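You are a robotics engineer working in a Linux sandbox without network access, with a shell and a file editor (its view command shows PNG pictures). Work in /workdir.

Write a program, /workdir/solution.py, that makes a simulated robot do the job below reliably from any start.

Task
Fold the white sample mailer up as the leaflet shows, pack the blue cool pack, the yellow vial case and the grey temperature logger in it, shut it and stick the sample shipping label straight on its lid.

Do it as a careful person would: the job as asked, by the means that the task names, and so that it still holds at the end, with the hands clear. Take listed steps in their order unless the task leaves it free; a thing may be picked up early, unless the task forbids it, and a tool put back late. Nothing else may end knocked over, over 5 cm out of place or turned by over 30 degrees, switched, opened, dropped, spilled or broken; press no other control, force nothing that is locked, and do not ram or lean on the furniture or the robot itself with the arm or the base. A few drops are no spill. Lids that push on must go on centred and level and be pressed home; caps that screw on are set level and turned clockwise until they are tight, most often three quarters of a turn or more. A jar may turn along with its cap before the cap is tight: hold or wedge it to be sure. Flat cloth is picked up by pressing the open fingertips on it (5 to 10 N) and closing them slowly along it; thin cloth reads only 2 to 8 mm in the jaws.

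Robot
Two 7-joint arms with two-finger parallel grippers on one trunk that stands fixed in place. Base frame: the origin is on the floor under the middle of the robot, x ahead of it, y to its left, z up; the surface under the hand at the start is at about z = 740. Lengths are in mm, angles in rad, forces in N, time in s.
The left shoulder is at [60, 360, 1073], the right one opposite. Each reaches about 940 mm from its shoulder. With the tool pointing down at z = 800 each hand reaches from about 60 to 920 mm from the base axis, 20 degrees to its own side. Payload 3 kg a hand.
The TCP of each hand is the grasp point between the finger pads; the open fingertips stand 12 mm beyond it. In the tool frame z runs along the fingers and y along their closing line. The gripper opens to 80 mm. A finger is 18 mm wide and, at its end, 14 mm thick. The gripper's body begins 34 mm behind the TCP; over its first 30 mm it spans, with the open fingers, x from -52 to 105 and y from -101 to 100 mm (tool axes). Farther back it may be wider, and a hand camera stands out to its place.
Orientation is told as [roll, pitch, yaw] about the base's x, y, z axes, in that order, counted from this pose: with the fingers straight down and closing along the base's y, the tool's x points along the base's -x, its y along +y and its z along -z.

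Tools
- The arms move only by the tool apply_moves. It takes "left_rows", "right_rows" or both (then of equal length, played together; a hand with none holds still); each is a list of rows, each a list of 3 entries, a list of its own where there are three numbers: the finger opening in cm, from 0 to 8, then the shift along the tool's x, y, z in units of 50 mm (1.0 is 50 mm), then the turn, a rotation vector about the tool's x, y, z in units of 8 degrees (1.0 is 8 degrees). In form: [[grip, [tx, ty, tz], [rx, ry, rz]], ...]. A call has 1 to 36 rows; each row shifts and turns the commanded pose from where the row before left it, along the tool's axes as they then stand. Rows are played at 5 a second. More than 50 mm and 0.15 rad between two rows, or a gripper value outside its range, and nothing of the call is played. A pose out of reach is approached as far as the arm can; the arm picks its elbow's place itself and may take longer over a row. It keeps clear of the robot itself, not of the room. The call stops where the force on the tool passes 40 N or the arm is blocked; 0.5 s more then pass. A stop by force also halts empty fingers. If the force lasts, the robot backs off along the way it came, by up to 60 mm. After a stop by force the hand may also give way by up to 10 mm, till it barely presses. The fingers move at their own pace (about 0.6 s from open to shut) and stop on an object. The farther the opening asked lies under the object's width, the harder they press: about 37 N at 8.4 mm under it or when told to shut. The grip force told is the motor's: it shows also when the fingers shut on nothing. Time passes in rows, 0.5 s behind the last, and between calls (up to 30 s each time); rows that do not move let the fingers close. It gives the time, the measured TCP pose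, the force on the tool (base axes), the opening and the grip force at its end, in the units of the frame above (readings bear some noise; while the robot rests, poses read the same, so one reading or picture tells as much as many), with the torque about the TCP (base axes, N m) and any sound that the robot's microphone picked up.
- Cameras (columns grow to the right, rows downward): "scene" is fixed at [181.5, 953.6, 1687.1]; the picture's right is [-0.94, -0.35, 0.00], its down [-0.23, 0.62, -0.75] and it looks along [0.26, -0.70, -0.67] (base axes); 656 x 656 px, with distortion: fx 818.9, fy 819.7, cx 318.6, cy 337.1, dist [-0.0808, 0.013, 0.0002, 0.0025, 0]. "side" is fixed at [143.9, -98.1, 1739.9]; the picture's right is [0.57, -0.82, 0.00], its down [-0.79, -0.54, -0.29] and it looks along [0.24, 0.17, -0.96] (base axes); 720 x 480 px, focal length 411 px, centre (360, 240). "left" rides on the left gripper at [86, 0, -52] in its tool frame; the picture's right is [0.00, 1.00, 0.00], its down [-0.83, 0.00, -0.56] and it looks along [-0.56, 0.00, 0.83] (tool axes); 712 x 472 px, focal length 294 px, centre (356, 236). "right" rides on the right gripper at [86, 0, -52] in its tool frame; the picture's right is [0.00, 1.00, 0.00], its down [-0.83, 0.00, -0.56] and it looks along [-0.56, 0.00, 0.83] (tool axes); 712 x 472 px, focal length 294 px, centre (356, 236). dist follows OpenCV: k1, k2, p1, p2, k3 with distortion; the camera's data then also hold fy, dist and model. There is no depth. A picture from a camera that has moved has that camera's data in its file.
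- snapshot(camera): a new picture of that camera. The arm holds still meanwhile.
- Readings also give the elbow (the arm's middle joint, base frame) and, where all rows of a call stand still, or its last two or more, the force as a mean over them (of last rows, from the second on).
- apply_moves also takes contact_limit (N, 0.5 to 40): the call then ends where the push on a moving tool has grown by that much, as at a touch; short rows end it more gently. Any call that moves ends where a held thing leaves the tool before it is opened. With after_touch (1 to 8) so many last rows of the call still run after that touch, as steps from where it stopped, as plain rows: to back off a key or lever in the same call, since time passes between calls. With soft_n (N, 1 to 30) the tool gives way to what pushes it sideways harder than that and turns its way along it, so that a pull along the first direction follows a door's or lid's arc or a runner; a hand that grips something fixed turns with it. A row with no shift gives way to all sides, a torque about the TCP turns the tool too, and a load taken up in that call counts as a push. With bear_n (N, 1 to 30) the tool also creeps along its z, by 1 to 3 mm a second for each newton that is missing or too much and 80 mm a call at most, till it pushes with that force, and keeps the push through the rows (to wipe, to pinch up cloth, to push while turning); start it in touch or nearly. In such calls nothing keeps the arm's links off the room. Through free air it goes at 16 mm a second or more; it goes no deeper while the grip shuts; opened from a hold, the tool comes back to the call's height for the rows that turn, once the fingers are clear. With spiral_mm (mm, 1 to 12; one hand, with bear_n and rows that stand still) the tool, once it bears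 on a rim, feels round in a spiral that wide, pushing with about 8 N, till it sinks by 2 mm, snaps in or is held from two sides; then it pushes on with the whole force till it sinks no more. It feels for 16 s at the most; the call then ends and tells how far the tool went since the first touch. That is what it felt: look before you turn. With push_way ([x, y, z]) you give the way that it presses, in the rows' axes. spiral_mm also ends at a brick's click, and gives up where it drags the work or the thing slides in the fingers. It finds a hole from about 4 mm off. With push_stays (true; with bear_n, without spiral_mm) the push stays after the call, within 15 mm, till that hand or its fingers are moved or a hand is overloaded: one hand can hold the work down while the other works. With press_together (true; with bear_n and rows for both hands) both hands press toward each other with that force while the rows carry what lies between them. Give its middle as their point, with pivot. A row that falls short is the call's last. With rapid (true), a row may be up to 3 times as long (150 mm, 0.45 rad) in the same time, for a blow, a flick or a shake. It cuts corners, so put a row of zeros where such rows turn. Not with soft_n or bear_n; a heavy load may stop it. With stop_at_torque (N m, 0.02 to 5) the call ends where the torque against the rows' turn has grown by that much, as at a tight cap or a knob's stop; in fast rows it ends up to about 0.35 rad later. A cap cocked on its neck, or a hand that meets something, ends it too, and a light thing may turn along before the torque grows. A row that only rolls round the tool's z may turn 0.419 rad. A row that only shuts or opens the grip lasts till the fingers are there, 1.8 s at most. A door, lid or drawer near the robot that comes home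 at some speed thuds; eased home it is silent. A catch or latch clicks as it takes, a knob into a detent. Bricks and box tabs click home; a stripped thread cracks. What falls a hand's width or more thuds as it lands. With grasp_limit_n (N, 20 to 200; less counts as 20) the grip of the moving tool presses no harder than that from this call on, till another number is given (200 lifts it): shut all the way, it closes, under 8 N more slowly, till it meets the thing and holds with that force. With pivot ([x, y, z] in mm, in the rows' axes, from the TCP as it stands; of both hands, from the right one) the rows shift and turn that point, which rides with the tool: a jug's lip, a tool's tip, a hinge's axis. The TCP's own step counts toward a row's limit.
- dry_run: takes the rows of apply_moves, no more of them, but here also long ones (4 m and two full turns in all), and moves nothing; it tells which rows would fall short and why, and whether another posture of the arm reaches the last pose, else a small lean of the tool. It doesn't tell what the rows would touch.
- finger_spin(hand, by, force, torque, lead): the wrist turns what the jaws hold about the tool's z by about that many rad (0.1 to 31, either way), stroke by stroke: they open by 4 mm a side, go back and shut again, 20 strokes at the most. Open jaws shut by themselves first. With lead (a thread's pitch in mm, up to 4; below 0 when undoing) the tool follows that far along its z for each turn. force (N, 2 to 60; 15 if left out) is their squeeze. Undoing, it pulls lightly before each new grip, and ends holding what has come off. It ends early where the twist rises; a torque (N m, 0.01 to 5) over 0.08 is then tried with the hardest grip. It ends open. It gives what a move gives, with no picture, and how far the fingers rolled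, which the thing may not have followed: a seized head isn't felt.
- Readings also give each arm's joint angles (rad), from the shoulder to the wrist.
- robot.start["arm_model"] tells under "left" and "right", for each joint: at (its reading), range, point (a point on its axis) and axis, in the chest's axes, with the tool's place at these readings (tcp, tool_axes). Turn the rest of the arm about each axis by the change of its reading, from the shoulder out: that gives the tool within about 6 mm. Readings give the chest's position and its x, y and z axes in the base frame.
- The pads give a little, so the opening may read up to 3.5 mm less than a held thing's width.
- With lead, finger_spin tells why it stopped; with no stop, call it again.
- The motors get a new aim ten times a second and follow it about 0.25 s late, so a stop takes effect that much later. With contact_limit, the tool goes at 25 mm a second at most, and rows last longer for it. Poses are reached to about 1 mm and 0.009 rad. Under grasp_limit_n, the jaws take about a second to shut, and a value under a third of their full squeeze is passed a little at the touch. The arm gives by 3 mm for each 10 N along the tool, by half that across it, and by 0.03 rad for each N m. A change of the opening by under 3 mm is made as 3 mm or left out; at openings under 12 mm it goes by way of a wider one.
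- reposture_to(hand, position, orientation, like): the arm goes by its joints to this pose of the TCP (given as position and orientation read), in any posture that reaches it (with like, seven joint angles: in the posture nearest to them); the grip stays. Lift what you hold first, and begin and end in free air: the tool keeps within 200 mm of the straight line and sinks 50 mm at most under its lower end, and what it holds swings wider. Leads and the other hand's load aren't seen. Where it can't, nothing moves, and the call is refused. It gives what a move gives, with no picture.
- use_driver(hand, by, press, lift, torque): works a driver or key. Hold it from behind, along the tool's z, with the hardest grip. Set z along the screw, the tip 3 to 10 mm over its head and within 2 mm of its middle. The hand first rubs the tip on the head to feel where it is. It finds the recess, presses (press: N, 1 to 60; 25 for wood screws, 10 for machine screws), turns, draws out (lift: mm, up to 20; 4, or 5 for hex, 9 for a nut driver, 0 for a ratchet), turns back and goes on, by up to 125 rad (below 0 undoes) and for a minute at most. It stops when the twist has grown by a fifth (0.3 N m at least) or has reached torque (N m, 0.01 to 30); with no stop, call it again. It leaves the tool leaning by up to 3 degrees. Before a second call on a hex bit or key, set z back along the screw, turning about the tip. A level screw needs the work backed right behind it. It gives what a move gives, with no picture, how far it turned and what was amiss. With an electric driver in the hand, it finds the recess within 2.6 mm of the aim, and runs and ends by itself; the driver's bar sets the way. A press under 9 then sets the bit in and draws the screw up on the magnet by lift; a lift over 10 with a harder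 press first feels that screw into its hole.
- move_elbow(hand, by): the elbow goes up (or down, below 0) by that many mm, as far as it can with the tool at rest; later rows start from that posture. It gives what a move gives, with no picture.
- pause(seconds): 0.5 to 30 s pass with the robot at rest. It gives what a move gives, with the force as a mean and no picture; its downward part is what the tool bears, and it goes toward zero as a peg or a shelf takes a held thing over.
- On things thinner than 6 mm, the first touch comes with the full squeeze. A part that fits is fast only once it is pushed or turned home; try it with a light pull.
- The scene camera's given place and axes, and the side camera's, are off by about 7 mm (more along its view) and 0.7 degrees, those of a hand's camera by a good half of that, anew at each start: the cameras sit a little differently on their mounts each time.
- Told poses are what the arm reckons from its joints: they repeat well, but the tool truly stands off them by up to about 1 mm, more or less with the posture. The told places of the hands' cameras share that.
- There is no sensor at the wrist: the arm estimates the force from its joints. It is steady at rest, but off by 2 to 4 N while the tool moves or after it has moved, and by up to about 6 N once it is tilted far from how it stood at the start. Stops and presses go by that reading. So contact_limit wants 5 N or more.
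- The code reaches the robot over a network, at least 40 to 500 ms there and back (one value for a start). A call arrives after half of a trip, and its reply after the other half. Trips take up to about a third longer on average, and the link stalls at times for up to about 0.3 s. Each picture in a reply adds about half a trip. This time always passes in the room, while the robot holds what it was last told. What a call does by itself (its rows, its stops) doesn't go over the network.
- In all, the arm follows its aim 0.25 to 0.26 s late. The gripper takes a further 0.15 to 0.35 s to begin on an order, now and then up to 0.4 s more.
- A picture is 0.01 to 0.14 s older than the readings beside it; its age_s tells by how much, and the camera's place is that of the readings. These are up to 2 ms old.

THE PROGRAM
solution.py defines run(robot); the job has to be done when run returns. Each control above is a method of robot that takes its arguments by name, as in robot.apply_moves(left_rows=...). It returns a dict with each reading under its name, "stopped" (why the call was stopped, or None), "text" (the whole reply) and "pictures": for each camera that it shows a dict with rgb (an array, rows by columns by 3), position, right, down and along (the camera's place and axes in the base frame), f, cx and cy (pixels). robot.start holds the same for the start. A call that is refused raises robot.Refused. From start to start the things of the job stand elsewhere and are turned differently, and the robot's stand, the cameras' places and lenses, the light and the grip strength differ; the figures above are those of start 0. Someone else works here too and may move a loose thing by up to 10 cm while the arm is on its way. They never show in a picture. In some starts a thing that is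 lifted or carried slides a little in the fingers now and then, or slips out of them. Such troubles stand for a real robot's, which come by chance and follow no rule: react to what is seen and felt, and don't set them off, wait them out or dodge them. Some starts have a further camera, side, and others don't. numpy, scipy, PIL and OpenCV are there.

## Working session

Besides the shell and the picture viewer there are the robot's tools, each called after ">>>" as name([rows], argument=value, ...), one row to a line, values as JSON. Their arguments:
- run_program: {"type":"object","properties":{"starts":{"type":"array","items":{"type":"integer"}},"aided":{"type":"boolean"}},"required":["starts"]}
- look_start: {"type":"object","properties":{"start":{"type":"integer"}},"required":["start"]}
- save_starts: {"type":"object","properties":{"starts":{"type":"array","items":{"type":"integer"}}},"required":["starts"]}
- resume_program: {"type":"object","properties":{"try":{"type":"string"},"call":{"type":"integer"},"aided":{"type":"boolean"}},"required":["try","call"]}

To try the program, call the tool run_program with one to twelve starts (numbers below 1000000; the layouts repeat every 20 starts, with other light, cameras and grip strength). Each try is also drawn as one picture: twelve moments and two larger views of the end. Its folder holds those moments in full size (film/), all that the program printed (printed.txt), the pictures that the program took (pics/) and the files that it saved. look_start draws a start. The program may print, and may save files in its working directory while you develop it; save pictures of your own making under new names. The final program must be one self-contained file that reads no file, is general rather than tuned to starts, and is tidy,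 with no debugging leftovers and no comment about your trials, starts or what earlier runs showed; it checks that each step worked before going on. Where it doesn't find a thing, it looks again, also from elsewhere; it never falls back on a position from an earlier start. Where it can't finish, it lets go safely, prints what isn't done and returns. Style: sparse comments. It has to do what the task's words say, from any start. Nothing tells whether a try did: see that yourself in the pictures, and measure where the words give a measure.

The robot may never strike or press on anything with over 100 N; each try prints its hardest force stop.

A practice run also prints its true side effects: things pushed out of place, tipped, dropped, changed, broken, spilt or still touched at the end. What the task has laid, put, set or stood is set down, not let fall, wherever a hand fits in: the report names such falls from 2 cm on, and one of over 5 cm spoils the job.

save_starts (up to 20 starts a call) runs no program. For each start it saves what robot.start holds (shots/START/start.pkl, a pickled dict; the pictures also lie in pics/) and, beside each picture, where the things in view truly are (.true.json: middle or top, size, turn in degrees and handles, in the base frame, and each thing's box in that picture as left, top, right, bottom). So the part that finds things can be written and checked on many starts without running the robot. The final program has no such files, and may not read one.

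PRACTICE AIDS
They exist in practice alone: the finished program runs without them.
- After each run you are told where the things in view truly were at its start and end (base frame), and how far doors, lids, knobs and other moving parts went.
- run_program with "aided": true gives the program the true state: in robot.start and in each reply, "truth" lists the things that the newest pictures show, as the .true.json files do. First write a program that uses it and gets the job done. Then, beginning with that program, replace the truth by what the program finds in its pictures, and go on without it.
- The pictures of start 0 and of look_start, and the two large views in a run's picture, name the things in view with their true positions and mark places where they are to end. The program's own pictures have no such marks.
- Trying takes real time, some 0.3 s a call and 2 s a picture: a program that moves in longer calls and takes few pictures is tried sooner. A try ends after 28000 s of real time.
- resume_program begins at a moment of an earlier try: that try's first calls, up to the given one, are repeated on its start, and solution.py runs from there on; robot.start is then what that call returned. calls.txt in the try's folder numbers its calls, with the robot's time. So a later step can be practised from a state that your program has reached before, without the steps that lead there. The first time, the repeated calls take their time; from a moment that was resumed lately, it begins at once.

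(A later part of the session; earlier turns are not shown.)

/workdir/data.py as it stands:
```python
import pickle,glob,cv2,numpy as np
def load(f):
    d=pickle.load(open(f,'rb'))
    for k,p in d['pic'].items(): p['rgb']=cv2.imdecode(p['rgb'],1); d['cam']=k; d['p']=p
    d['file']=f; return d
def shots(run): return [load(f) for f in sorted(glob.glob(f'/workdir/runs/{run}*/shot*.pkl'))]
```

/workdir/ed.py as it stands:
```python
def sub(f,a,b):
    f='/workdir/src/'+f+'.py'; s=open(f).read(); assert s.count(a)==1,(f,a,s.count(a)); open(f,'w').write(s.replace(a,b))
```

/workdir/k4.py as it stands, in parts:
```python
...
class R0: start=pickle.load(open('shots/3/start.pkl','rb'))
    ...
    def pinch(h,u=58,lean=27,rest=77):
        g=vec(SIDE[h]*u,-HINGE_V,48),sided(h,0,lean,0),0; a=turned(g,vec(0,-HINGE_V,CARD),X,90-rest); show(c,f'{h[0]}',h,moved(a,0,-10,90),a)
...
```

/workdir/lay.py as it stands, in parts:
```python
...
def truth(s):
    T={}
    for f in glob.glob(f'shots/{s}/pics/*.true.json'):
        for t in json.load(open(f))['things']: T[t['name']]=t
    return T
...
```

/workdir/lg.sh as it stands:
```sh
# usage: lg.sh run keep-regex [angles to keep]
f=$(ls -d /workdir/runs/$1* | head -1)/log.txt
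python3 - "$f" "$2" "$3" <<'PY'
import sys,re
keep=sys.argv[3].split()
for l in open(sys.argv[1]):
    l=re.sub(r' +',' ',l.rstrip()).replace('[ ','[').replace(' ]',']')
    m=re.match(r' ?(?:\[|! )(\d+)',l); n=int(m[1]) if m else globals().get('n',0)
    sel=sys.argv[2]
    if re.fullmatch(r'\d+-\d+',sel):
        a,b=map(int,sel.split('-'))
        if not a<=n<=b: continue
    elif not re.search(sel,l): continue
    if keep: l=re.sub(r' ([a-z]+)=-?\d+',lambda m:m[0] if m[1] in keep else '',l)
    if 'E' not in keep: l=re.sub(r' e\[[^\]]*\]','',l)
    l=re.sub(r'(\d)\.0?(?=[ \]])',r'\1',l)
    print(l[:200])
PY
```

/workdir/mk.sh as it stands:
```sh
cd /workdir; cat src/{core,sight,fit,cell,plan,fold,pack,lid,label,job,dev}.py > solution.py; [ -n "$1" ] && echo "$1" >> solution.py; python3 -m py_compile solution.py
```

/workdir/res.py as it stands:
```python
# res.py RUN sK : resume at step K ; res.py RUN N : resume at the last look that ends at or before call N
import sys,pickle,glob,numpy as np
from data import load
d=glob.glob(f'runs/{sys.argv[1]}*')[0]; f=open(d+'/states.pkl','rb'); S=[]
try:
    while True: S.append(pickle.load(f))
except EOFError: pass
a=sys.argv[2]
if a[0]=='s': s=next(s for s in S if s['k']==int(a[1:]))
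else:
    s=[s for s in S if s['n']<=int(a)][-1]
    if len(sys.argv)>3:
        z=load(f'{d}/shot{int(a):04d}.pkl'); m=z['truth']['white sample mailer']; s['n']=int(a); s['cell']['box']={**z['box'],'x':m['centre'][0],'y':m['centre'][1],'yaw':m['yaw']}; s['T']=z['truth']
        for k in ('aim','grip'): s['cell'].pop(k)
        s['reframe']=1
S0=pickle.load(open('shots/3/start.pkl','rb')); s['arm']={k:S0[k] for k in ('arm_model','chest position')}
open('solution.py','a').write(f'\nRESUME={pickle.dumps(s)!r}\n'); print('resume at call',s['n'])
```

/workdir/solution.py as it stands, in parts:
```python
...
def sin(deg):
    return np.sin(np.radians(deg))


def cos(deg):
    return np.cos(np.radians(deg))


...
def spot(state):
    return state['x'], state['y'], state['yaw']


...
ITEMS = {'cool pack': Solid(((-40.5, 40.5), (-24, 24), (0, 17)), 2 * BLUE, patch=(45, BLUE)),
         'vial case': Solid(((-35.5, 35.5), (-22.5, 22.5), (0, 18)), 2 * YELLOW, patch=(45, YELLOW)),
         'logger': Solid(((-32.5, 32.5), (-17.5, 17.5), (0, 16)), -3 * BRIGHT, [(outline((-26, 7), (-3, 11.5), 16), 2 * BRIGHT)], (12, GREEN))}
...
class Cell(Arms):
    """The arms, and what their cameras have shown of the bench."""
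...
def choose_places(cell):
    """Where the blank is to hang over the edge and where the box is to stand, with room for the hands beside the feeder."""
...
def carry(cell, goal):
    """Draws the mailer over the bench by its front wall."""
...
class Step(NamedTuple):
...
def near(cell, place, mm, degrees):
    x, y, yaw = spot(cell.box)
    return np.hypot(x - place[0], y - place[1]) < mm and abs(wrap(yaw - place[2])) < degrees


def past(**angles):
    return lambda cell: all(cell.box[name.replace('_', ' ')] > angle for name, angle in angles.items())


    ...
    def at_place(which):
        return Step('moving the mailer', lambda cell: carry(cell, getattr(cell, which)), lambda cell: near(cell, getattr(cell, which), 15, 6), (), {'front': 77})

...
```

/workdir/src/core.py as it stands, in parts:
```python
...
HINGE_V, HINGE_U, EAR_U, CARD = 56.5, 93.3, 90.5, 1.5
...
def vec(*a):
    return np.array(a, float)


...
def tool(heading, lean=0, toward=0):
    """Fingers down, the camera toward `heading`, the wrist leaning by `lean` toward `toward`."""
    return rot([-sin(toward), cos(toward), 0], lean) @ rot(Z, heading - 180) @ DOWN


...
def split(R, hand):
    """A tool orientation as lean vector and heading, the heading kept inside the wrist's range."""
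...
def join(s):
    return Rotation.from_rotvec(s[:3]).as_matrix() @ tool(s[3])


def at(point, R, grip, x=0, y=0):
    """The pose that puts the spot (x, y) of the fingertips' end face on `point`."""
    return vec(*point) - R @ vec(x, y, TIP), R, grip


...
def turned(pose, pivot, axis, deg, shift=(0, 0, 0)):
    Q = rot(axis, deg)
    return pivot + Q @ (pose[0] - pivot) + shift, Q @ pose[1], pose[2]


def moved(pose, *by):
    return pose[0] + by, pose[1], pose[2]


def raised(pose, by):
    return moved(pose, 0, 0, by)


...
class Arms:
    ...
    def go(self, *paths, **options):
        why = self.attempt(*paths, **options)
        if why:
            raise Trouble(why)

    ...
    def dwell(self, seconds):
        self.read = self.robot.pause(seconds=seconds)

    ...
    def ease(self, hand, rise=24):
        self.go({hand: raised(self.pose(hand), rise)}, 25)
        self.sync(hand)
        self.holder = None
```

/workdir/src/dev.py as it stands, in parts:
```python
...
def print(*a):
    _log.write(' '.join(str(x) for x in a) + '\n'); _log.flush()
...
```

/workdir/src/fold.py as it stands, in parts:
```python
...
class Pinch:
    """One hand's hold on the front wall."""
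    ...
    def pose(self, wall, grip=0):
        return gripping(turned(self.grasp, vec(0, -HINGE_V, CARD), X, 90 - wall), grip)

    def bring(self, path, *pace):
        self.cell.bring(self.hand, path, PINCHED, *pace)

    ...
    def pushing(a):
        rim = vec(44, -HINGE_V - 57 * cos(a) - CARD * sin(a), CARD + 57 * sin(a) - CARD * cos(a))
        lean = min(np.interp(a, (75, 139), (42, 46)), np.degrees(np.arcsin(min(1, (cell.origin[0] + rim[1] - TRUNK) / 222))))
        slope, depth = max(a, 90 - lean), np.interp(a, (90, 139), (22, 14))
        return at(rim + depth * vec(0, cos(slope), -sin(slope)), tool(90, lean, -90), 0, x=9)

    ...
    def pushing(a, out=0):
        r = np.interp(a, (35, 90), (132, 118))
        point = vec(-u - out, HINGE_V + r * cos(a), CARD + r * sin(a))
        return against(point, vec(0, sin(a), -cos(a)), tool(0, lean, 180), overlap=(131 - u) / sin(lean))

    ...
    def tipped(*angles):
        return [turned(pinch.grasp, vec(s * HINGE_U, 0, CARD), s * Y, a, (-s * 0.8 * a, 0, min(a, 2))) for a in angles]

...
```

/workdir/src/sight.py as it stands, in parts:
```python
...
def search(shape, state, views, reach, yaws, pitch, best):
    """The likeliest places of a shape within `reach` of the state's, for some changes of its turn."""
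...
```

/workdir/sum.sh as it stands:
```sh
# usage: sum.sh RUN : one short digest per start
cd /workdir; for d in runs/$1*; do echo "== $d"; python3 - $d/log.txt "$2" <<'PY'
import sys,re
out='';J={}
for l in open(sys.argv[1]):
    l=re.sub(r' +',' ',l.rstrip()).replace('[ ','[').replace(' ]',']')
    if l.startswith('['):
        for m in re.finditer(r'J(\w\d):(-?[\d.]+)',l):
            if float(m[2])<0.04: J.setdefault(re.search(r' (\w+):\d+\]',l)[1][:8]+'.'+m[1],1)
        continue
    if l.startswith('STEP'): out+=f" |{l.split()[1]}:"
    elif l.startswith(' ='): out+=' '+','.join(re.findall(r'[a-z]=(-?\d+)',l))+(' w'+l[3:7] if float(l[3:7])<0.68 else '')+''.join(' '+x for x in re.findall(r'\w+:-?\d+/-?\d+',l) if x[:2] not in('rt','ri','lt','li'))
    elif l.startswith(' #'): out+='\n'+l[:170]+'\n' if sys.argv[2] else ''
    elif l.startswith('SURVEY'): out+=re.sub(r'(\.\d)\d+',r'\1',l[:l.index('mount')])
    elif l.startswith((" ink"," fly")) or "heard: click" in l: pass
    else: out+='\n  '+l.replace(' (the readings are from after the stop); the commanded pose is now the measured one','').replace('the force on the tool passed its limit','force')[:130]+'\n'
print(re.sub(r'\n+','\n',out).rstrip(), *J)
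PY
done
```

```bash
cd /workdir; ./lg.sh 092_start104 "560-606" "l lw rw tf" | cut -c1-190; echo; ./lg.sh 092_start106 "STEP 1[2-5]| = " | tail -12 | cut -c1-150
```

```text
[560 bend_wing:1395] l[-279.3 -19.1 224.3] F[0 1 -3] g80 | box [0.1 -0.4 1] y-0.5 t0
[561 fly:325] r[139.2 -22.1 280.2] F[1 0 -1] g80 | box [0.1 -0.4 1] y-0.5 t0
 fly 562 r 0.9 0.8 0 1.7 0.1 0.6 -0.8 -> 0.8 0.4 0.1 1.7 0 1 -0.7 __init__ bend_wing
[564 fly:330] r[22.8 -65.3 137.8] F[1 1 1] g40 | box [0.1 -0.4 1] y-0.5 t0
[566 __init__:988] r[23 -56.5 48] F[3 1 1] g40 | box [0.1 -0.4 1] y-0.5 t0
[567 __init__:989] r[23.2 -56.6 47.7] F[3 0 1] g3 | box [0.1 -0.4 2] y-0.5 t0
[568 steady:1000] r[22.8 -56.1 47.7] F[5 -1 8] g3 | box [0.1 0.6 1] y-0.5 t0
[569 bend_wing:1398] l[-165.9 126.6 238] F[2 2 2] g80 r[22.7 -56.1 47.7] F[4 0 8] g3 | box [0.1 0.6 1] y-0.5 t0
[570 bend_wing:1400] l[-123.2 126.9 106] F[2 3 1] g80 r[22.6 -56 47.7] F[3 0 7] g3 | box [0.1 0.6 1] y-0.5 t0
[571 bend_wing:1401] l[-73.3 77.9 106.8] F[0 2 2] g80 r[22.6 -55.2 47.9] F[3 2 8] g3 | box [1.1 1.6 1] y-0.5 t0 l=-1
[572 bend_wing:1403] l[-68.7 48.9 107] F[2 5 1] g20 r[22.7 -55.6 47.9] F[4 1 8] g3 | box [0.1 1.6 2] y-0.5 t0
[573 release:1004] r[23 -56.6 47.8] F[3 1 1] g3 | box [1.1 0.6 2] y-0.5 t0
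[574 release:1005] r[23 -56.6 47.7] F[2 1 0] g30 | box [1.1 0.6 1] y-0.5 t0
[575 release:1006] r[23.5 -66.6 148.1] F[1 1 1] g30 | box [1.1 -0.4 1] y-0.5 t0
 ! 576 right hand OOR: row 8 (row 8: the arm is stretched; short by 9 mm and 0 rad)
[576 fold_left_wing_and_tuck:1427] r[35.6 114.9 262.9] F[2 1 1] g80 | box [2.1 0.6 2] y0.5 t0
folding the left wing and the tuck flap: out of reach, approached as far as the arm can: row 8 (row 8: the arm is stretched; short by 9 mm and 0 rad)
[577 back_out:274] l[-68.2 55.6 106.7] F[1 3 0] g35 | box [8.1 6.7 1] y-3.5 t0
[578 back_out:274] l[-68.3 67.1 106.7] F[0 2 2] g58 | box [11 10.7 1] y-5.5 t0
[579 back_out:274] l[-68.1 78.2 105.9] F[1 3 1] g80 | box [13 13.7 1] y-6.5 t0
[580 back_out:274] l[-76.9 75.3 106.4] F[2 3 0] g80 | box [13 13.7 1] y-6.5 t0
[581 back_out:274] l[-90.6 70.9 106.4] F[2 3 -1] g80 | box [13 13.7 1] y-6.5 t0
[582 back_out:274] l[-103 70.6 106.4] F[2 2 0] g80 | box [13 13.7 1] y-6.5 t0
[583 back_out:274] l[-112.5 73.6 106.5] F[2 2 1] g80 | box [13 13.7 1] y-6.5 t0
[584 back_out:274] l[-121.1 79.8 106.3] F[2 3 0] g80 | box [13 13.7 1] y-6.5 t0
[585 back_out:274] l[-127.6 87.7 106.8] F[2 4 0] g80 | box [13 13.7 1] y-6.5 t0
[586 back_out:274] l[-130.3 97.5 106.4] F[1 3 0] g80 | box [13 13.7 1] y-6.5 t0
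[587 back_out:274] l[-130.5 107.5 106.5] F[2 3 2] g80 | box [13 13.7 1] y-6.5 t0
[588 back_out:274] l[-127.8 117.9 105.6] F[2 3 2] g80 | box [13 13.7 1] y-6.5 t0
[589 back_out:274] l[-122.8 126.3 106] F[2 4 2] g80 | box [13 13.7 1] y-6.5 t0
[590 back_out:274] l[-142.8 126.6 106.5] F[3 3 1] g80 | box [13 13.7 1] y-6.5 t0
[591 back_out:274] l[-163.1 126.6 105.7] F[3 3 1] g80 | box [13 13.7 1] y-6.5 t0
[592 back_out:274] l[-163.3 126.9 132.5] F[1 2 -1] g80 | box [13 13.7 1] y-6.5 t0
[593 back_out:274] l[-163.8 126.4 158.6] F[2 4 0] g80 | box [13 13.7 1] y-6.5 t0
[594 retreat:830] l[-164 126.2 199.2] F[0 3 0] g80 | box [13 13.7 1] y-6.5 t0
 ! 595 right hand OOR: row 1 (row 1: the arm is stretched; short by 10 mm and 0 rad)
[595 back_out:274] r[35.1 114.6 262.2] F[3 0 -1] g80 | box [13 13.7 1] y-6.5 t0
[596 retreat:830] r[35.2 114.6 262.2] F[3 0 -1] g80 | box [13 13.7 1] y-6.5 t0
[597 both_sides:784] r[139 -21.9 211.5] F[2 1 0] g80 | box [13 13.7 1] y-6.5 t0
[598 fly:325] l[-164.2 126.8 279.8] F[2 3 0] g80 | box [13 13.7 1] y-6.5 t0
 fly 599 l 0 -0.1 0 2.5 0.6 0.6 -1.7 -> 0 -0.2 -0.1 2.5 0.4 0.8 -1.6 both_sides look
[601 fly:330] l[-138.4 -21.2 211.8] F[1 2 0] g80 | box [13 13.7 1] y-6.5 t0
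 = 0.73 [566.3 178.5 -97.7] l=-1 lw=95 err [1.6 -0.1] 0.7 cool pack vial case logger
[604 carry:1095] l[-280.3 -20.5 222.7] F[0 -1 -2] g80 | box [1.6 -0.1 1] y0.7 t0
[605 fly:325] r[130.7 -20.5 279.8] F[2 0 0] g80 | box [1.6 -0.1 1] y0.7 t0
 fly 606 r 0.9 0.7 -0 1.9 1.1 0.3 -1.6 -> 1.2 0.2 -0.4 2 0.7 0.6 -1.1 __init__ carry

 = 0.74 [493.1 2.9 -84.8] err [-1.1 0] -0.2 vial case cool pack
STEP 12 packing the logger call 338
 = 0.74 [493 2.9 -84.7] err [-1.1 0.1] -0.3 vial case logger cool pack
STEP 13 folding the right wing call 357
 = 0.77 [492.5 3.4 -84.7] l=1 rw=96 err [-0.6 0.6] -0.3 vial case logger cool pack
STEP 14 folding the left wing and the tuck flap call 380
 = 0.74 [489.9 -3.7 -83.8] l=1 lw=98 t=51 err [-0.7 0.2] -0.2 vial case logger cool pack
STEP 15 shutting the lid call 410
 = 0.74 [528.7 9.7 -67] f=91 err [-1.1 0.8] -0 l:3/13 t:66/58 vial case logger cool pack
 = 0.69 [584.5 55.3 -43.6] f=91 err [-1.6 -0.5] -0.4 l:17/41 t:112/58 vial case logger cool pack
 = 0.69 [591.9 64.2 -40.9] f=92 err [-1.3 -1.4] -0.1 l:17/41 t:112/58 vial case logger cool pack
 = 0.69 [599.1 71.6 -37.4] f=116 err [-1.9 -1] -0.6 f:116/91 l:17/41 t:112/58 vial case logger cool pack
```

```bash
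cd /workdir; ./lg.sh 092_start104 "368-440" "low E" | grep -v "fly\|both_sides\|__init__\|release" | cut -c1-170; echo;  ./lg.sh 092_start107 "348-375" "low E" | grep -v "fly\|both_sides\|__init__\|release" | cut -c1-170; ./lg.sh 092_start107 "28-44" "zz" | cut -c1-170
```

```text
[369 crease_side:1137] l[-380.1 -21.1 272.8] e[-0.1 -1.1 0.5] F[-1 1 -1] g80 | box [0.6 -0.5 1] y0.1 t0
 ! 377 stopped in row 9 (right hand): the held thing left the tool; the commanded pose is now the measured one
[377 crease_side:1143] r[40.8 -55.6 115.5] e[50.7 0.9 -42.3] F[2 0 0] g0 | box [-3.5 -3.4 1] y0.1 t0
creasing the left wall: the load slipped out of the fingers
[378 back_out:274] l[-380.2 -20.2 272.9] e[-0.2 -0.2 0.6] F[0 1 0] g80 | box [-3.5 -3.4 1] y0.1 t0
[379 retreat:830] l[-380.2 -20.2 272.9] e[-0.2 -0.2 0.6] F[0 1 0] g80 | box [-3.5 -3.4 1] y0.1 t0
[380 retreat:830] r[41 -55.8 200] e[0.2 -0.2 0] F[1 1 -1] g0 | box [-3.5 -3.4 1] y0.1 t0
 = 0.71 [549.7 175.1 -88.5] err [0.1 -0.7] 0.5 lfe:87/71
[384 crease_side:1137] l[-380.3 -20.6 272.2] e[-0.3 -0.6 -0.1] F[0 0 -2] g80 | box [0.1 -0.7 1] y0.5 t0
[392 crease_side:1143] r[-10.2 -55.7 158.8] e[-0.2 0.8 1] F[4 -1 2] g3 | box [-21.9 1.9 84] y-0.5 t40
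[393 dwell:247] | box [-22.9 0.9 83] y-0.5 t40
[394 crease_side:1145] r[56.1 -55.6 55.6] e[-1.9 0.9 7.6] F[0 -2 17] g3 | box [-12.9 1.6 27] y0.5 t16
 = 0.77 [552.2 181.8 -90.3] err [-0.2 -0.2] 0.3 lfe:87/74
[401 crease_side:1137] l[-379 -20.1 271.7] e[1 -0.1 -0.6] F[0 0 -2] g80 | box [-0.2 -0.2 1] y0.3 t0
[409 crease_side:1143] r[-10.5 -56.4 157.5] e[-0.6 0.1 -0.3] F[4 2 0] g3 | box [-15.2 0.7 83] y-0.7 t48
[410 dwell:247] | box [-15.2 -0.3 83] y-0.7 t48
[411 crease_side:1145] r[56.2 -56.6 52.1] e[-1.8 -0.1 4.1] F[-1 0 8] g3 | box [-10.2 -0.2 17] y0.3 t10
 = 0.76 [553.4 187.9 -91] err [-0.1 -0.4] -0.0
[418 crease_side:1137] l[-380.1 -20.2 272] e[-0.1 -0.2 -0.3] F[0 1 -3] g80 | box [-0.1 -0.4 1] y-0 t0
[426 crease_side:1143] r[-8.6 -56.8 158] e[1.4 -0.3 0.2] F[2 2 1] g3 | box [-1.1 -0.4 84] y-0 t58
[427 dwell:247] | box [-0.1 -0.4 83] y-0 t58
[428 crease_side:1145] r[58.1 -56.9 47.9] e[0.1 -0.4 -0.1] F[1 0 4] g3 | box [-3.1 -0.4 4] y-0 t2
 = 0.74 [552.6 188.3 -90.9] err [-0.7 -0.6] -0.1
STEP 9 locking the left wall call 434
[435 roll_side:1180] l[-279.5 -19.2 221.9] e[0.5 0.8 -0.4] F[0 2 -1] g80 | box [-0.7 -0.6 1] y-0.1 t0

[355 crease_side:1143] r[-9.2 -56.5 156.9] e[0.7 -0 -0.9] F[-2 4 0] g3 | box [-21.4 -0 79] y-0.5 t40
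[356 dwell:247] | box [-21.4 -0 79] y-0.5 t40
[357 crease_side:1145] r[55.1 -55.4 56.7] e[-2.9 1.1 8.7] F[-8 2 21] g3 | box [-12.4 1.2 16] y0.5 t9
 = 0.76 [486.4 76.7 -91.3] err [-0.3 0.6] 0.3
[364 crease_side:1137] l[-380.8 -21.9 272.6] e[-0.8 -1.9 0.3] F[1 0 1] g80 | box [-0.3 0.6 1] y0.3 t0
[372 crease_side:1143] r[-10 -55.8 158.7] e[-0.1 0.7 0.9] F[-2 2 1] g3 | box [-3.4 1.5 84] y-0.7 t56
[373 dwell:247] | box [-3.3 0.5 84] y-0.7 t56
[374 crease_side:1145] r[57.3 -55.9 49.8] e[-0.7 0.6 1.8] F[1 1 5] g3 | box [-2.3 0.5 4] y-0.7 t2
[28 set_aside:1316] l[-15.1 134.6 19.2] F[-1 -2 0] g50 | box [266.4 -207.2 1] y-28.5 t0
[29 set_aside:1317] l[-15.3 134.7 19.1] F[-1 -2 0] g72 | box [266.4 -207.2 1] y-28.5 t0
[30 set_aside:1318] l[-4.4 135.5 232] F[1 -1 2] g72 | box [266.4 -207.2 1] y-28.5 t0
[31 gets_at:1278] r[330 -39.7 272] F[-2 2 -1] g80 | box [-0.1 -0.5 1] y25 t0
[33 take:1254] l[-1.4 -1.3 238.6] F[-2 0 0] g80 | box [-351.1 29.8 1] y-125.1 t0
[35 take:1257] l[-1.4 -0.7 119.6] F[-2 1 0] g80 | box [-351.1 29.8 1] y-125.1 t0
[37 take:1263] l[0.6 -0.9 53.3] F[-2 1 1] g80 | box [-351.6 32.1 1] y-125.7 t0
 ! 38 stopped in row 7 (left hand): the force on the tool changed by as much as was asked; the commanded pose now lies on the row's line, as far along as the tool got
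[38 take:1264] l[1.4 -1.6 30.1] F[-2 0 2] g80 | box [-351.6 32.1 1] y-125.7 t0
clearing the bench: stopped in row 7 (left hand): the force on the tool changed by as much as was asked; the commanded pose now lies on the row's line, as far along as th
[39 back_out:274] l[-0.4 -0.6 29.9] F[-3 0 14] g80 | box [-351.6 32.1 1] y-125.7 t0
[40 back_out:274] l[-0.8 1.1 33.7] F[-2 0 0] g80 | box [-351.6 32.1 1] y-125.7 t0
[41 back_out:274] l[-0.1 1.1 44.2] F[-2 0 0] g80 | box [-351.6 32.1 1] y-125.7 t0
[42 back_out:274] l[-0.1 1.5 53.7] F[-1 2 1] g80 | box [-351.6 32.1 1] y-125.7 t0
[43 back_out:274] l[-1.4 0.4 75.3] F[-2 1 0] g80 | box [-351.6 32.1 1] y-125.7 t0
[44 back_out:274] l[-1.5 -0.7 97.1] F[-2 2 0] g80 | box [-351.6 32.1 1] y-125.7 t0
```

```bash
cd /workdir; python3 - <<'E'
import glob,re
for f in sorted(glob.glob('runs/0[789]*/log.txt')):
    L=open(f).read().split('\n'); o=[]
    for i,l in enumerate(L):
        m=re.search(r'crease_side:\d+\] (\w)\[(.*?)\].*F\[(.*?)\] g(\d).* t([\d.]+)',l)
        if m and float(m[2].split()[2])>140 and float(m[2].split()[2])<170:
            r=next((x for x in L[i:i+14] if x.startswith('  = ')),''); r=re.search(r'w=(-?\d+)',r)
            o.append(f"{m[1]}:t{m[5]}>{r[1] if r else '?'}")
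    if o: print(f[5:-8],' '.join(o))
E
grep -h "gripper_force" -m2 runs/092_start104/calls.txt | head -3; head -c 600 runs/092_start104/calls.txt
```

```text
076_start40 l:t55>26 r:t54>23
076_start47 r:t59>29
076_start52 l:t57>27 r:t55>25
081_start65 l:t57>28 r:t53>23
081_start67 l:t54>25 r:t53>23
081_start72 l:t54>24 r:t41>8 r:t50>19 r:t59>29
081_start74 l:t57>29 r:t51>20 r:t51>20
084_start100 l:t59>29 r:t56>25
084_start101 l:t56>27 r:t52>21
084_start102 l:t58>28 r:t54>24
084_start103 l:t0>? l:t0>? l:t42>16 l:t59>27
088_start103 r:t42>9 r:t56>26
092_start104 l:t56>26 r:t40>7 r:t48>16 r:t58>29
092_start105 l:t60>31 r:t59>29
092_start106 l:t57>28 r:t52>20
092_start107 l:t56>27 r:t40>8 r:t56>25
1 3.9 s apply_moves
2 4.0 s snapshot
3 4.3 s snapshot
4 11.3 s apply_moves
5 11.4 s snapshot
6 14.6 s apply_moves
7 14.7 s snapshot
8 18.1 s apply_moves
9 18.3 s snapshot
10 22.4 s apply_moves
11 26.5 s apply_moves
12 26.6 s snapshot
13 30.6 s apply_moves
14 30.7 s snapshot
15 33.9 s apply_moves
16 34.0 s snapshot
17 38.2 s apply_moves
18 43.0 s apply_moves
19 43.2 s snapshot
20 43.4 s snapshot
21 50.2 s apply_moves
22 50.4 s dry_run
23 52.2 s apply_moves
24 52.4 s dry_run
25 53.6 s apply_moves
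26 53.8 s snapshot
27 55.2 s apply_moves
28 57.3 s apply_moves
29 59.3 s apply_moves
30 63.4 s apply
```

```bash
cd /workdir; python3 - <<'E'
from ed import sub
sub('fold','''        return [turned(pinch.grasp, vec(s * HINGE_U, 0, CARD), s * Y, a, (-s * 0.8 * a, 0, min(a, 2))) for a in angles]

    pinch.bring(tipped(0, 10, 20, 30, 40, 50, 60), 60, 25)
    cell.dwell(4)
    pinch.bring(tipped(45, 30, 15, 0), 60, 25)''','''        shifts = np.interp(angles, (0, 4, 16, 60), (0, 3, 54, 48))
        return [turned(pinch.grasp, vec(s * HINGE_U, 0, CARD), s * Y, a, (-s * shift, 0, min(a, 2))) for a, shift in zip(angles, shifts)]

    pinch.bring(tipped(0, 4, 16, 27, 38, 49, 60), 60, 25)
    cell.dwell(4)
    pinch.bring(tipped(45, 30, 16, 4, 0), 60, 25)''')
sub('fold','''    cell.go({'right': [pushing(a) for a in (115, 95, 65)] + [moved(pushing(65), 20, -5, 55)]}, 60)
    cell.ease('left')
''','''    cell.go({'right': [pushing(a) for a in (115, 95, 65)]}, 60)
    cell.ease('left')
    cell.go({'left': [moved(cell.pose('left'), 0, 20, 50), at((-150, 30, 170), tool(90), 0)]})
    cell.go({'right': moved(pushing(65), 20, -5, 55)}, 100)
''')
sub('fold','''    pinch = Pinch(cell, 'right')
    cell.go({'right': raised(pinch.pose(pinch.rest), 2)}, 10)''','''    pinch = Pinch(cell, 'right', *BETWEEN_WINGS[:2 * (cell.box['right wing'] > 10)])
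    cell.go({'right': raised(pinch.pose(pinch.rest), 2)}, 10)''')
E
grep -n "choose_places" *.py | head; cat k4.py | head -30
```

```text
fake.py:61:    c.places={n:tp(T[t]) for n,t in IN.items()}; choose_places(c); print('\n--',s,c.home,end=''); c.overview()
k4.py:11:    T=truth(s); c=Cell(R0); c.edge=edges[s]; c.feeder=tp(T['sample shipping label']); c.leaflet=dict(x=c.edge+(476 if s==16 else 444),y=0,yaw=-90); choose_places(c)
solution.py:878:def choose_places(cell):
solution.py:1587:    choose_places(cell)
t5.py:19:    c.places={n:tp(T[t]) for n,t in IN.items()}; t0=time.time(); choose_places(c)
import sys,time,pickle
from lay import truth
exec(open('solution.py').read().split('# ---- development only')[0])
np.set_printoptions(precision=1,suppress=True,linewidth=200)
edges=[300,450,350,450,400,300,400,250,400,400,300,350,250,350,300,400,400,300,400,350]
tp=lambda t: dict(x=t['centre'][0],y=t['centre'][1],yaw=t['yaw'])
class R0: start=pickle.load(open('shots/3/start.pkl','rb'))
def show(c,tag,h,*path):
    Q=c.postures(h,min(path,key=lambda p:p[0][2])); L.append(tag+' '+' '.join(f'{a:.1f}' for a in Q[0]))
for s in eval(sys.argv[1]):
    T=truth(s); c=Cell(R0); c.edge=edges[s]; c.feeder=tp(T['sample shipping label']); c.leaflet=dict(x=c.edge+(476 if s==16 else 444),y=0,yaw=-90); choose_places(c)
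    L=[]
    def pinch(h,u=58,lean=27,rest=77):
        g=vec(SIDE[h]*u,-HINGE_V,48),sided(h,0,lean,0),0; a=turned(g,vec(0,-HINGE_V,CARD),X,90-rest); show(c,f'{h[0]}',h,moved(a,0,-10,90),a)
    c.frame(*c.start); pinch('right',66)
    c.frame(*c.home); pinch('left'); pinch('right')
    show(c,'lay','right',label_pose(160,-22,135),label_pose(20,-25,100))
    c.frame(*spot(c.feeder)); P=lambda v,z: at((0,v,z),tool(0,44,-90),0); show(c,'peel','right',P(-50,102),P(-23,76))
    print(s,*L,sep=' | ')
```

```bash
cd /workdir; python3 - <<'E'
from ed import sub
sub('fold',"Pinch(cell, 'right', *BETWEEN_WINGS[:2 * (cell.box['right wing'] > 10)])","Pinch(cell, 'right', 23, 5) if len(cell.packed) == len(ITEMS) else Pinch(cell, 'right')")
sub('lid',"vec(0, cos(a), sin(a)), tool(0), 80, finger=-Y)","vec(0, cos(a), sin(a)), tool(0, 18, 0), 80, finger=-Y)")
sub('job','''    def at_place(which):
        return Step('moving the mailer', lambda cell: carry(cell, getattr(cell, which)), lambda cell: near(cell, getattr(cell, which), 15, 6), (), {'front': 77})
''','''    def at_place(which, mm=15, degrees=6):
        return Step('moving the mailer', lambda cell: carry(cell, getattr(cell, which)), lambda cell: near(cell, getattr(cell, which), mm, degrees), (), {})
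''')
sub('job',"past(left_wing=85, tuck=40), (at_home,),","past(left_wing=85, tuck=40), (at_place('home', 25, 10),),")
sub('job',"past(lid=86, tuck=74), (at_home,),","past(lid=86, tuck=74), (),")
E
bash mk.sh; cat > k6.py <<'E'
import sys,time,pickle
from lay import truth
exec(open('solution.py').read().split('# ---- development only')[0])
edges=[300,450,350,450,400,300,400,250,400,400,300,350,250,350,300,400,400,300,400,350]
tp=lambda t: dict(x=t['centre'][0],y=t['centre'][1],yaw=t['yaw'])
class R0: start=pickle.load(open('shots/3/start.pkl','rb'))
for s in range(20):
    T=truth(s); c=Cell(R0); c.edge=edges[s]; c.feeder=tp(T['sample shipping label']); c.leaflet=dict(x=c.edge+(476 if s==16 else 444),y=0,yaw=-90); choose_places(c)
    x,y,_=c.home; print(s,'feeder',*np.round(spot(c.feeder)).astype(int),'start',*c.start[:2],'home',x,y,'dl %.0f dr %.0f'%(np.hypot(x-60,y-360),np.hypot(x-60,y+360)))
E
python3 k6.py
```

```text
0 feeder 551 -265 -123 start 393 40 home 538 175 dl 513 dr 717
1 feeder 793 -368 -89 start 543 0 home 543 -15 dl 611 dr 594
2 feeder 591 -346 -115 start 443 0 home 508 30 dl 556 dr 594
3 feeder 709 -341 -67 start 543 0 home 543 60 dl 569 dr 640
4 feeder 699 -197 -102 start 493 110 home 558 180 dl 530 dr 735
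5 feeder 504 -383 -67 start 393 0 home 538 90 dl 549 dr 656
6 feeder 690 -371 -94 start 493 0 home 493 5 dl 560 dr 566
7 feeder 585 -297 -121 start 343 40 home 488 75 dl 514 dr 610
8 feeder 683 -377 -75 start 493 0 home 498 10 dl 561 dr 573
9 feeder 644 -321 -123 start 493 0 home 528 50 dl 561 dr 622
10 feeder 661 -286 -67 start 393 30 home 538 125 dl 533 dr 681
11 feeder 649 -354 -106 start 443 0 home 508 20 dl 562 dr 587
12 feeder 507 -257 -81 start 343 65 home 488 190 dl 461 dr 697
13 feeder 635 -350 -67 start 443 0 home 533 60 dl 560 dr 633
14 feeder 602 -366 -66 start 393 0 home 523 45 dl 560 dr 615
15 feeder 775 -297 -116 start 493 0 home 493 0 dl 563 dr 563
16 feeder 654 -437 -64 start 493 0 home 493 -20 dl 576 dr 551
17 feeder 666 -287 -73 start 393 25 home 538 115 dl 537 dr 674
18 feeder 671 -290 -65 start 493 55 home 558 120 dl 553 dr 692
19 feeder 618 -394 -78 start 443 0 home 493 0 dl 563 dr 563
```

```bash
cd /workdir; bash mk.sh; python3 res.py 092_start104 s14
```

```text
resume at call 559
```

>>> resume_program(try="092_start104", call=559, aided=true)

```text
start 104: the program ran to its end; ended at 1534 s after 136 calls; force stops 0; side effects: none; picture: runs/093_start104/film.png
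truly, at the start (base frame, mm): white sample mailer middle [574.0, 123.0, 741.0], turned -81.0 degrees; blue cool pack middle [521.0, 375.0, 748.0], turned -79.0 degrees; white sample mailer inside top [578.0, 123.0, 743.0], turned -81.0 degrees; yellow vial case middle [675.0, 420.0, 749.0], turned -104.0 degrees; grey temperature logger middle [626.0, -238.0, 748.0], turned 97.0 degrees; sample shipping label middle [699.0, -197.0, 815.0], turned -102.0 degrees; label feeder middle [741.0, -205.0, 777.0], turned -102.0 degrees; white sample mailer right inner wall middle [603.0, -62.0, 741.0], turned to 0.0 degrees (shut 90.0, open 0.0); white sample mailer right wall top middle [598.0, -30.0, 741.0], turned to 0.0 degrees (shut 90.0, open 0.0); white sample mailer right outer wall middle [593.0, 2.0, 741.0], turned to -0.0 degrees (shut 90.0, open 0.0); white sample mailer right back ear middle [675.0, 23.0, 741.0], turned to 0.0 degrees (shut 90.0, open 0.0); white sample mailer right front ear middle [509.0, -4.0, 741.0], turned to -0.0 degrees (shut 90.0, open 0.0); white sample mailer right lid wing middle [758.0, 48.0, 741.0], turned to 0.0 degrees (shut 90.0, open 0.0); white sample mailer left inner wall middle [544.0, 307.0, 741.0], turned to -0.0 degrees (shut 90.0, open 0.0); white sample mailer left front ear middle [472.0, 223.0, 741.0], turned to -0.0 degrees (shut 90.0, open 0.0); white sample mailer left wall top middle [549.0, 275.0, 741.0], turned to -0.0 degrees (shut 90.0, open 0.0)
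truly, at the end (base frame, mm): white sample mailer middle [555.0, 186.0, 741.0], turned -93.0 degrees; blue cool pack middle [557.0, 231.0, 751.0], turned -3.0 degrees; white sample mailer inside top [558.0, 186.0, 743.0], turned -93.0 degrees; yellow vial case middle [548.0, 140.0, 752.0], turned -2.0 degrees; grey temperature logger middle [553.0, 184.0, 751.0], turned -3.0 degrees; sample shipping label middle [549.0, 168.0, 799.0], turned -93.0 degrees; white sample mailer left wall top middle [560.0, 276.0, 799.0], turned to 91.2 degrees (shut 90.0, open 0.0); white sample mailer right wall top middle [549.0, 96.0, 800.0], turned to 88.3 degrees (shut 90.0, open 0.0); white sample mailer left lid wing middle [560.0, 265.0, 776.0], turned to 99.8 degrees (shut 90.0, open 0.0); white sample mailer left outer wall middle [560.0, 280.0, 771.0], turned to 89.5 degrees (shut 90.0, open 0.0); white sample mailer right lid wing middle [551.0, 106.0, 776.0], turned to 93.0 degrees (shut 90.0, open 0.0); white sample mailer left front ear middle [528.0, 278.0, 769.0], turned to 89.5 degrees (shut 90.0, open 0.0); white sample mailer left inner wall middle [559.0, 273.0, 771.0], turned to 88.1 degrees (shut 90.0, open 0.0); white sample mailer right outer wall middle [549.0, 93.0, 771.0], turned to 89.5 degrees (shut 90.0, open 0.0); white sample mailer right front ear middle [518.0, 98.0, 769.0], turned to 89.5 degrees (shut 90.0, open 0.0); white sample mailer right inner wall middle [550.0, 100.0, 771.0], turned to 91.0 degrees (shut 90.0, open 0.0)
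truly, parts that move: white sample mailer right inner wall turns from 90 (shut) to 0 (open) degrees: 0 at the start, 0 to 107.9 on the way, 91 at the end; white sample mailer right wall top turns from 90 (shut) to 0 (open) degrees: 0 at the start, -0.2 to 98.2 on the way, 88.3 at the end; white sample mailer right outer wall turns from 90 (shut) to 0 (open) degrees: -0 at the start, -0 to 90.5 on the way, 89.5 at the end; white sample mailer right back ear turns from 90 (shut) to 0 (open) degrees: 0 at the start, -1.6 to 133.2 on the way, 89.5 at the end; white sample mailer right front ear turns from 90 (shut) to 0 (open) degrees: -0 at the start, -0 to 147.7 on the way, 89.5 at the end; white sample mailer right lid wing turns from 90 (shut) to 0 (open) degrees: 0 at the start, 0 to 161.7 on the way, 93 at the end; white sample mailer left inner wall turns from 90 (shut) to 0 (open) degrees: -0 at the start, -0 to 109.1 on the way, 88.1 at the end; white sample mailer left front ear turns from 90 (shut) to 0 (open) degrees: -0 at the start, -0.6 to 147 on the way, 89.5 at the end
DONE
```

```bash
cd /workdir; bash sum.sh 093 1
```

```text
== runs/093_start104
 |14: 2,98,48 |15: 92,88 |16: 90
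 # after cool pack: [-43. -0.2 11.] y89 t0 vial case: [47.4 -4.9 12.] y91 t0 logger: [3.1 -1.5 11.] y90 t0 label: [20.3 -3.5 59.] y0 t2
 |17: 90
 # after cool pack: [-43.3 -0.4 11.] y90 t0 vial case: [48. -4.1 12.] y91 t0 logger: [3.8 -1.6 11.] y90 t0 label: [20. -4.7 59.] y0 t2
  DONE
```

```bash
cd /workdir; for d in runs/084* runs/088* runs/089* runs/09*; do echo $d $(stat -c %y $d/film.png | cut -c12-19) $(ls -l --time-style=+%T $d/shot*.pkl | awk '{print $6}' | sort | sed -n '1p;$p'); done; nproc; uptime
```

```text
runs/084_start100 00:00:00 06:26:31 06:57:47
runs/084_start101 00:00:00 06:26:30 06:55:53
runs/084_start102 00:00:00 06:26:30 06:54:37
runs/084_start103 00:00:00 06:26:31 06:55:16
runs/088_start103 00:00:00 07:38:30 07:57:05
runs/089_start103 00:00:00 08:14:32 08:16:52
runs/090_start101 00:00:00 08:44:24 08:48:01
runs/091_start101 00:00:00 08:51:22 08:55:46
runs/092_start104 00:00:00 08:57:23 09:36:54
runs/092_start105 00:00:00 08:57:23 09:29:45
runs/092_start106 00:00:00 08:57:23 09:26:13
runs/092_start107 00:00:00 08:57:23 09:31:18
runs/093_start104 00:00:00 10:11:25 10:17:49
2
 10:18:32 up  8:34,  0 users,  load average: 0.05, 0.04, 0.00
```

```bash
cd /workdir; bash mk.sh; tail -3 solution.py | cut -c1-100
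```

```text
        print('DONE'); _print('DONE')
    except (Trouble, GiveUp) as e: print('GIVEUP', spy.step, e); _print('GIVEUP', spy.step, e); cell
    except Exception: print(_tb.format_exc()); _print(_tb.format_exc()[-600:])
```

>>> run_program(starts=[108,109,110,111,112,113,114,115,116,117,118,119], aided=true)

```text
start 108: the program ran to its end; ended at 1249 s after 587 calls; force stops 2, the hardest at 40 N; side effects: none; picture: runs/094_start108/film.png
truly, at the start (base frame, mm): white sample mailer middle [559.0, -40.0, 741.0], turned -116.0 degrees; blue cool pack middle [605.0, 255.0, 748.0], turned 138.0 degrees; white sample mailer inside top [563.0, -42.0, 743.0], turned -116.0 degrees; yellow vial case middle [744.0, 270.0, 749.0], turned -115.0 degrees; grey temperature logger middle [578.0, -400.0, 748.0], turned -96.0 degrees; sample shipping label middle [683.0, -377.0, 815.0], turned -75.0 degrees; label feeder middle [724.0, -366.0, 777.0], turned -75.0 degrees; white sample mailer right lid wing middle [668.0, -206.0, 741.0], turned to 0.0 degrees (shut 90.0, open 0.0); white sample mailer right back ear middle [586.0, -180.0, 741.0], turned to 0.0 degrees (shut 90.0, open 0.0); white sample mailer right inner wall middle [479.0, -208.0, 741.0], turned to 0.0 degrees (shut 90.0, open 0.0); white sample mailer left inner wall middle [640.0, 129.0, 741.0], turned to 0.0 degrees (shut 90.0, open 0.0); white sample mailer right wall top middle [492.0, -180.0, 741.0], turned to 0.0 degrees (shut 90.0, open 0.0); white sample mailer right outer wall middle [506.0, -150.0, 741.0], turned to -0.0 degrees (shut 90.0, open 0.0); white sample mailer left wall top middle [626.0, 100.0, 741.0], turned to 0.0 degrees (shut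 90.0, open 0.0); white sample mailer left front ear middle [533.0, 100.0, 741.0], turned to -0.0 degrees (shut 90.0, open 0.0); white sample mailer left outer wall middle [612.0, 71.0, 741.0], turned to -0.0 degrees (shut 90.0, open 0.0)
truly, at the end (base frame, mm): white sample mailer middle [499.0, -6.0, 741.0], turned -88.0 degrees; blue cool pack middle [494.0, 39.0, 751.0], turned -179.0 degrees; white sample mailer inside top [503.0, -6.0, 743.0], turned -88.0 degrees; yellow vial case middle [499.0, -57.0, 752.0], turned 3.0 degrees; grey temperature logger middle [500.0, -7.0, 751.0], turned -178.0 degrees; sample shipping label middle [494.0, -24.0, 799.0], turned -87.0 degrees; white sample mailer right wall top middle [502.0, -96.0, 800.0], turned to 83.1 degrees (shut 90.0, open 0.0); white sample mailer left wall top middle [496.0, 84.0, 800.0], turned to 88.4 degrees (shut 90.0, open 0.0); white sample mailer right lid wing middle [502.0, -87.0, 776.0], turned to 93.2 degrees (shut 90.0, open 0.0); white sample mailer right outer wall middle [502.0, -99.0, 771.0], turned to 89.6 degrees (shut 90.0, open 0.0); white sample mailer left lid wing middle [497.0, 73.0, 776.0], turned to 99.2 degrees (shut 90.0, open 0.0); white sample mailer right inner wall middle [502.0, -92.0, 772.0], turned to 96.1 degrees (shut 90.0, open 0.0); white sample mailer right front ear middle [470.0, -97.0, 769.0], turned to 89.5 degrees (shut 90.0, open 0.0); white sample mailer left outer wall middle [496.0, 88.0, 771.0], turned to 89.5 degrees (shut 90.0, open 0.0); white sample mailer left front ear middle [464.0, 83.0, 769.0], turned to 89.5 degrees (shut 90.0, open 0.0); white sample mailer left inner wall middle [496.0, 80.0, 771.0], turned to 90.9 degrees (shut 90.0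, open 0.0)
truly, parts that move: white sample mailer right lid wing turns from 90 (shut) to 0 (open) degrees: 0 at the start, 0 to 159.8 on the way, 93.2 at the end; white sample mailer right back ear turns from 90 (shut) to 0 (open) degrees: 0 at the start, -1.5 to 145.2 on the way, 89.5 at the end; white sample mailer right inner wall turns from 90 (shut) to 0 (open) degrees: 0 at the start, 0 to 110.9 on the way, 96.1 at the end; white sample mailer left inner wall turns from 90 (shut) to 0 (open) degrees: 0 at the start, 0 to 109.7 on the way, 90.9 at the end; white sample mailer right wall top turns from 90 (shut) to 0 (open) degrees: 0 at the start, -0.2 to 99.2 on the way, 83.1 at the end; white sample mailer right outer wall turns from 90 (shut) to 0 (open) degrees: -0 at the start, -0 to 90.4 on the way, 89.6 at the end; white sample mailer left wall top turns from 90 (shut) to 0 (open) degrees: 0 at the start, 0 to 98.9 on the way, 88.4 at the end; white sample mailer left front ear turns from 90 (shut) to 0 (open) degrees: -0 at the start, -0 to 142.4 on the way, 89.5 at the end
DONE

start 109: the program ran to its end; ended at 1070 s after 522 calls; force stops 0; side effects: none; picture: runs/094_start109/film.png
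truly, at the start (base frame, mm): white sample mailer middle [518.0, -63.0, 741.0], turned -114.0 degrees; blue cool pack middle [581.0, 329.0, 748.0], turned -156.0 degrees; white sample mailer inside top [522.0, -65.0, 743.0], turned -114.0 degrees; yellow vial case middle [709.0, 121.0, 749.0], turned 87.0 degrees; grey temperature logger middle [471.0, -332.0, 748.0], turned -167.0 degrees; sample shipping label middle [644.0, -321.0, 815.0], turned -123.0 degrees; white sample mailer right inner wall middle [443.0, -234.0, 741.0], turned to 0.0 degrees (shut 90.0, open 0.0); white sample mailer right wall top middle [456.0, -205.0, 741.0], turned to 0.0 degrees (shut 90.0, open 0.0); white sample mailer right back ear middle [549.0, -202.0, 741.0], turned to 0.0 degrees (shut 90.0, open 0.0); white sample mailer right outer wall middle [469.0, -176.0, 741.0], turned to -0.0 degrees (shut 90.0, open 0.0); label feeder middle [680.0, -344.0, 777.0], turned -123.0 degrees; white sample mailer right lid wing middle [633.0, -226.0, 741.0], turned to 0.0 degrees (shut 90.0, open 0.0); white sample mailer right front ear middle [395.0, -135.0, 741.0], turned to -0.0 degrees (shut 90.0, open 0.0); white sample mailer left inner wall middle [593.0, 108.0, 741.0], turned to 0.0 degrees (shut 90.0, open 0.0); white sample mailer left wall top middle [580.0, 79.0, 741.0], turned to 0.0 degrees (shut 90.0, open 0.0); white sample mailer left outer wall middle [567.0, 49.0, 741.0], turned to -0.0 degrees (shut 90.0, open 0.0)
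truly, at the end (base frame, mm): white sample mailer middle [526.0, 45.0, 741.0], turned -90.0 degrees; blue cool pack middle [524.0, 89.0, 751.0], turned 178.0 degrees; white sample mailer inside top [530.0, 45.0, 743.0], turned -90.0 degrees; yellow vial case middle [524.0, -3.0, 752.0], turned -180.0 degrees; grey temperature logger middle [524.0, 42.0, 751.0], turned -180.0 degrees; sample shipping label middle [516.0, 22.0, 798.0], turned -91.0 degrees; white sample mailer left wall top middle [527.0, 135.0, 800.0], turned to 88.7 degrees (shut 90.0, open 0.0); white sample mailer right wall top middle [526.0, -45.0, 800.0], turned to 88.5 degrees (shut 90.0, open 0.0); white sample mailer left lid wing middle [527.0, 123.0, 776.0], turned to 100.4 degrees (shut 90.0, open 0.0); white sample mailer left outer wall middle [527.0, 138.0, 771.0], turned to 89.5 degrees (shut 90.0, open 0.0); white sample mailer right lid wing middle [527.0, -38.0, 776.0], turned to 88.9 degrees (shut 90.0, open 0.0); white sample mailer left front ear middle [495.0, 135.0, 769.0], turned to 89.5 degrees (shut 90.0, open 0.0); white sample mailer left inner wall middle [527.0, 131.0, 771.0], turned to 90.6 degrees (shut 90.0, open 0.0); white sample mailer right outer wall middle [526.0, -49.0, 771.0], turned to 89.5 degrees (shut 90.0, open 0.0); white sample mailer right front ear middle [494.0, -45.0, 769.0], turned to 89.5 degrees (shut 90.0, open 0.0); white sample mailer right inner wall middle [526.0, -42.0, 771.0], turned to 90.8 degrees (shut 90.0, open 0.0)
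truly, parts that move: white sample mailer right inner wall turns from 90 (shut) to 0 (open) degrees: 0 at the start, 0 to 110 on the way, 90.8 at the end; white sample mailer right wall top turns from 90 (shut) to 0 (open) degrees: 0 at the start, -0.2 to 98.9 on the way, 88.5 at the end; white sample mailer right back ear turns from 90 (shut) to 0 (open) degrees: 0 at the start, -1.6 to 144.5 on the way, 89.5 at the end; white sample mailer right outer wall turns from 90 (shut) to 0 (open) degrees: -0 at the start, -0 to 90.3 on the way, 89.5 at the end; white sample mailer right lid wing turns from 90 (shut) to 0 (open) degrees: 0 at the start, 0 to 159 on the way, 88.9 at the end; white sample mailer right front ear turns from 90 (shut) to 0 (open) degrees: -0 at the start, -0 to 145.7 on the way, 89.5 at the end; white sample mailer left inner wall turns from 90 (shut) to 0 (open) degrees: 0 at the start, 0 to 109.7 on the way, 90.6 at the end; white sample mailer left wall top turns from 90 (shut) to 0 (open) degrees: 0 at the start, 0 to 98.9 on the way, 88.7 at the end
DONE

start 110: the program ran to its end; ended at 1250 s after 551 calls; force stops 0; side effects: none; picture: runs/094_start110/film.png
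truly, at the start (base frame, mm): white sample mailer middle [484.0, -28.0, 741.0], turned -63.0 degrees; blue cool pack middle [489.0, 347.0, 748.0], turned 166.0 degrees; white sample mailer inside top [487.0, -26.0, 743.0], turned -63.0 degrees; yellow vial case middle [658.0, 286.0, 749.0], turned -74.0 degrees; grey temperature logger middle [479.0, -288.0, 748.0], turned -115.0 degrees; sample shipping label middle [661.0, -286.0, 815.0], turned -67.0 degrees; label feeder middle [701.0, -269.0, 777.0], turned -67.0 degrees; white sample mailer right inner wall middle [568.0, -194.0, 741.0], turned to 0.0 degrees (shut 90.0, open 0.0); white sample mailer left inner wall middle [400.0, 139.0, 741.0], turned to 0.0 degrees (shut 90.0, open 0.0); white sample mailer left back ear middle [507.0, 113.0, 741.0], turned to 0.0 degrees (shut 90.0, open 0.0); white sample mailer right wall top middle [554.0, -166.0, 741.0], turned to 0.0 degrees (shut 90.0, open 0.0); white sample mailer left wall top middle [414.0, 111.0, 741.0], turned to 0.0 degrees (shut 90.0, open 0.0); white sample mailer left lid wing middle [589.0, 141.0, 741.0], turned to 0.0 degrees (shut 90.0, open 0.0); white sample mailer right outer wall middle [539.0, -137.0, 741.0], turned to -0.0 degrees (shut 90.0, open 0.0); white sample mailer left outer wall middle [429.0, 82.0, 741.0], turned to -0.0 degrees (shut 90.0, open 0.0); white sample mailer right front ear middle [460.0, -168.0, 741.0], turned to -0.0 degrees (shut 90.0, open 0.0)
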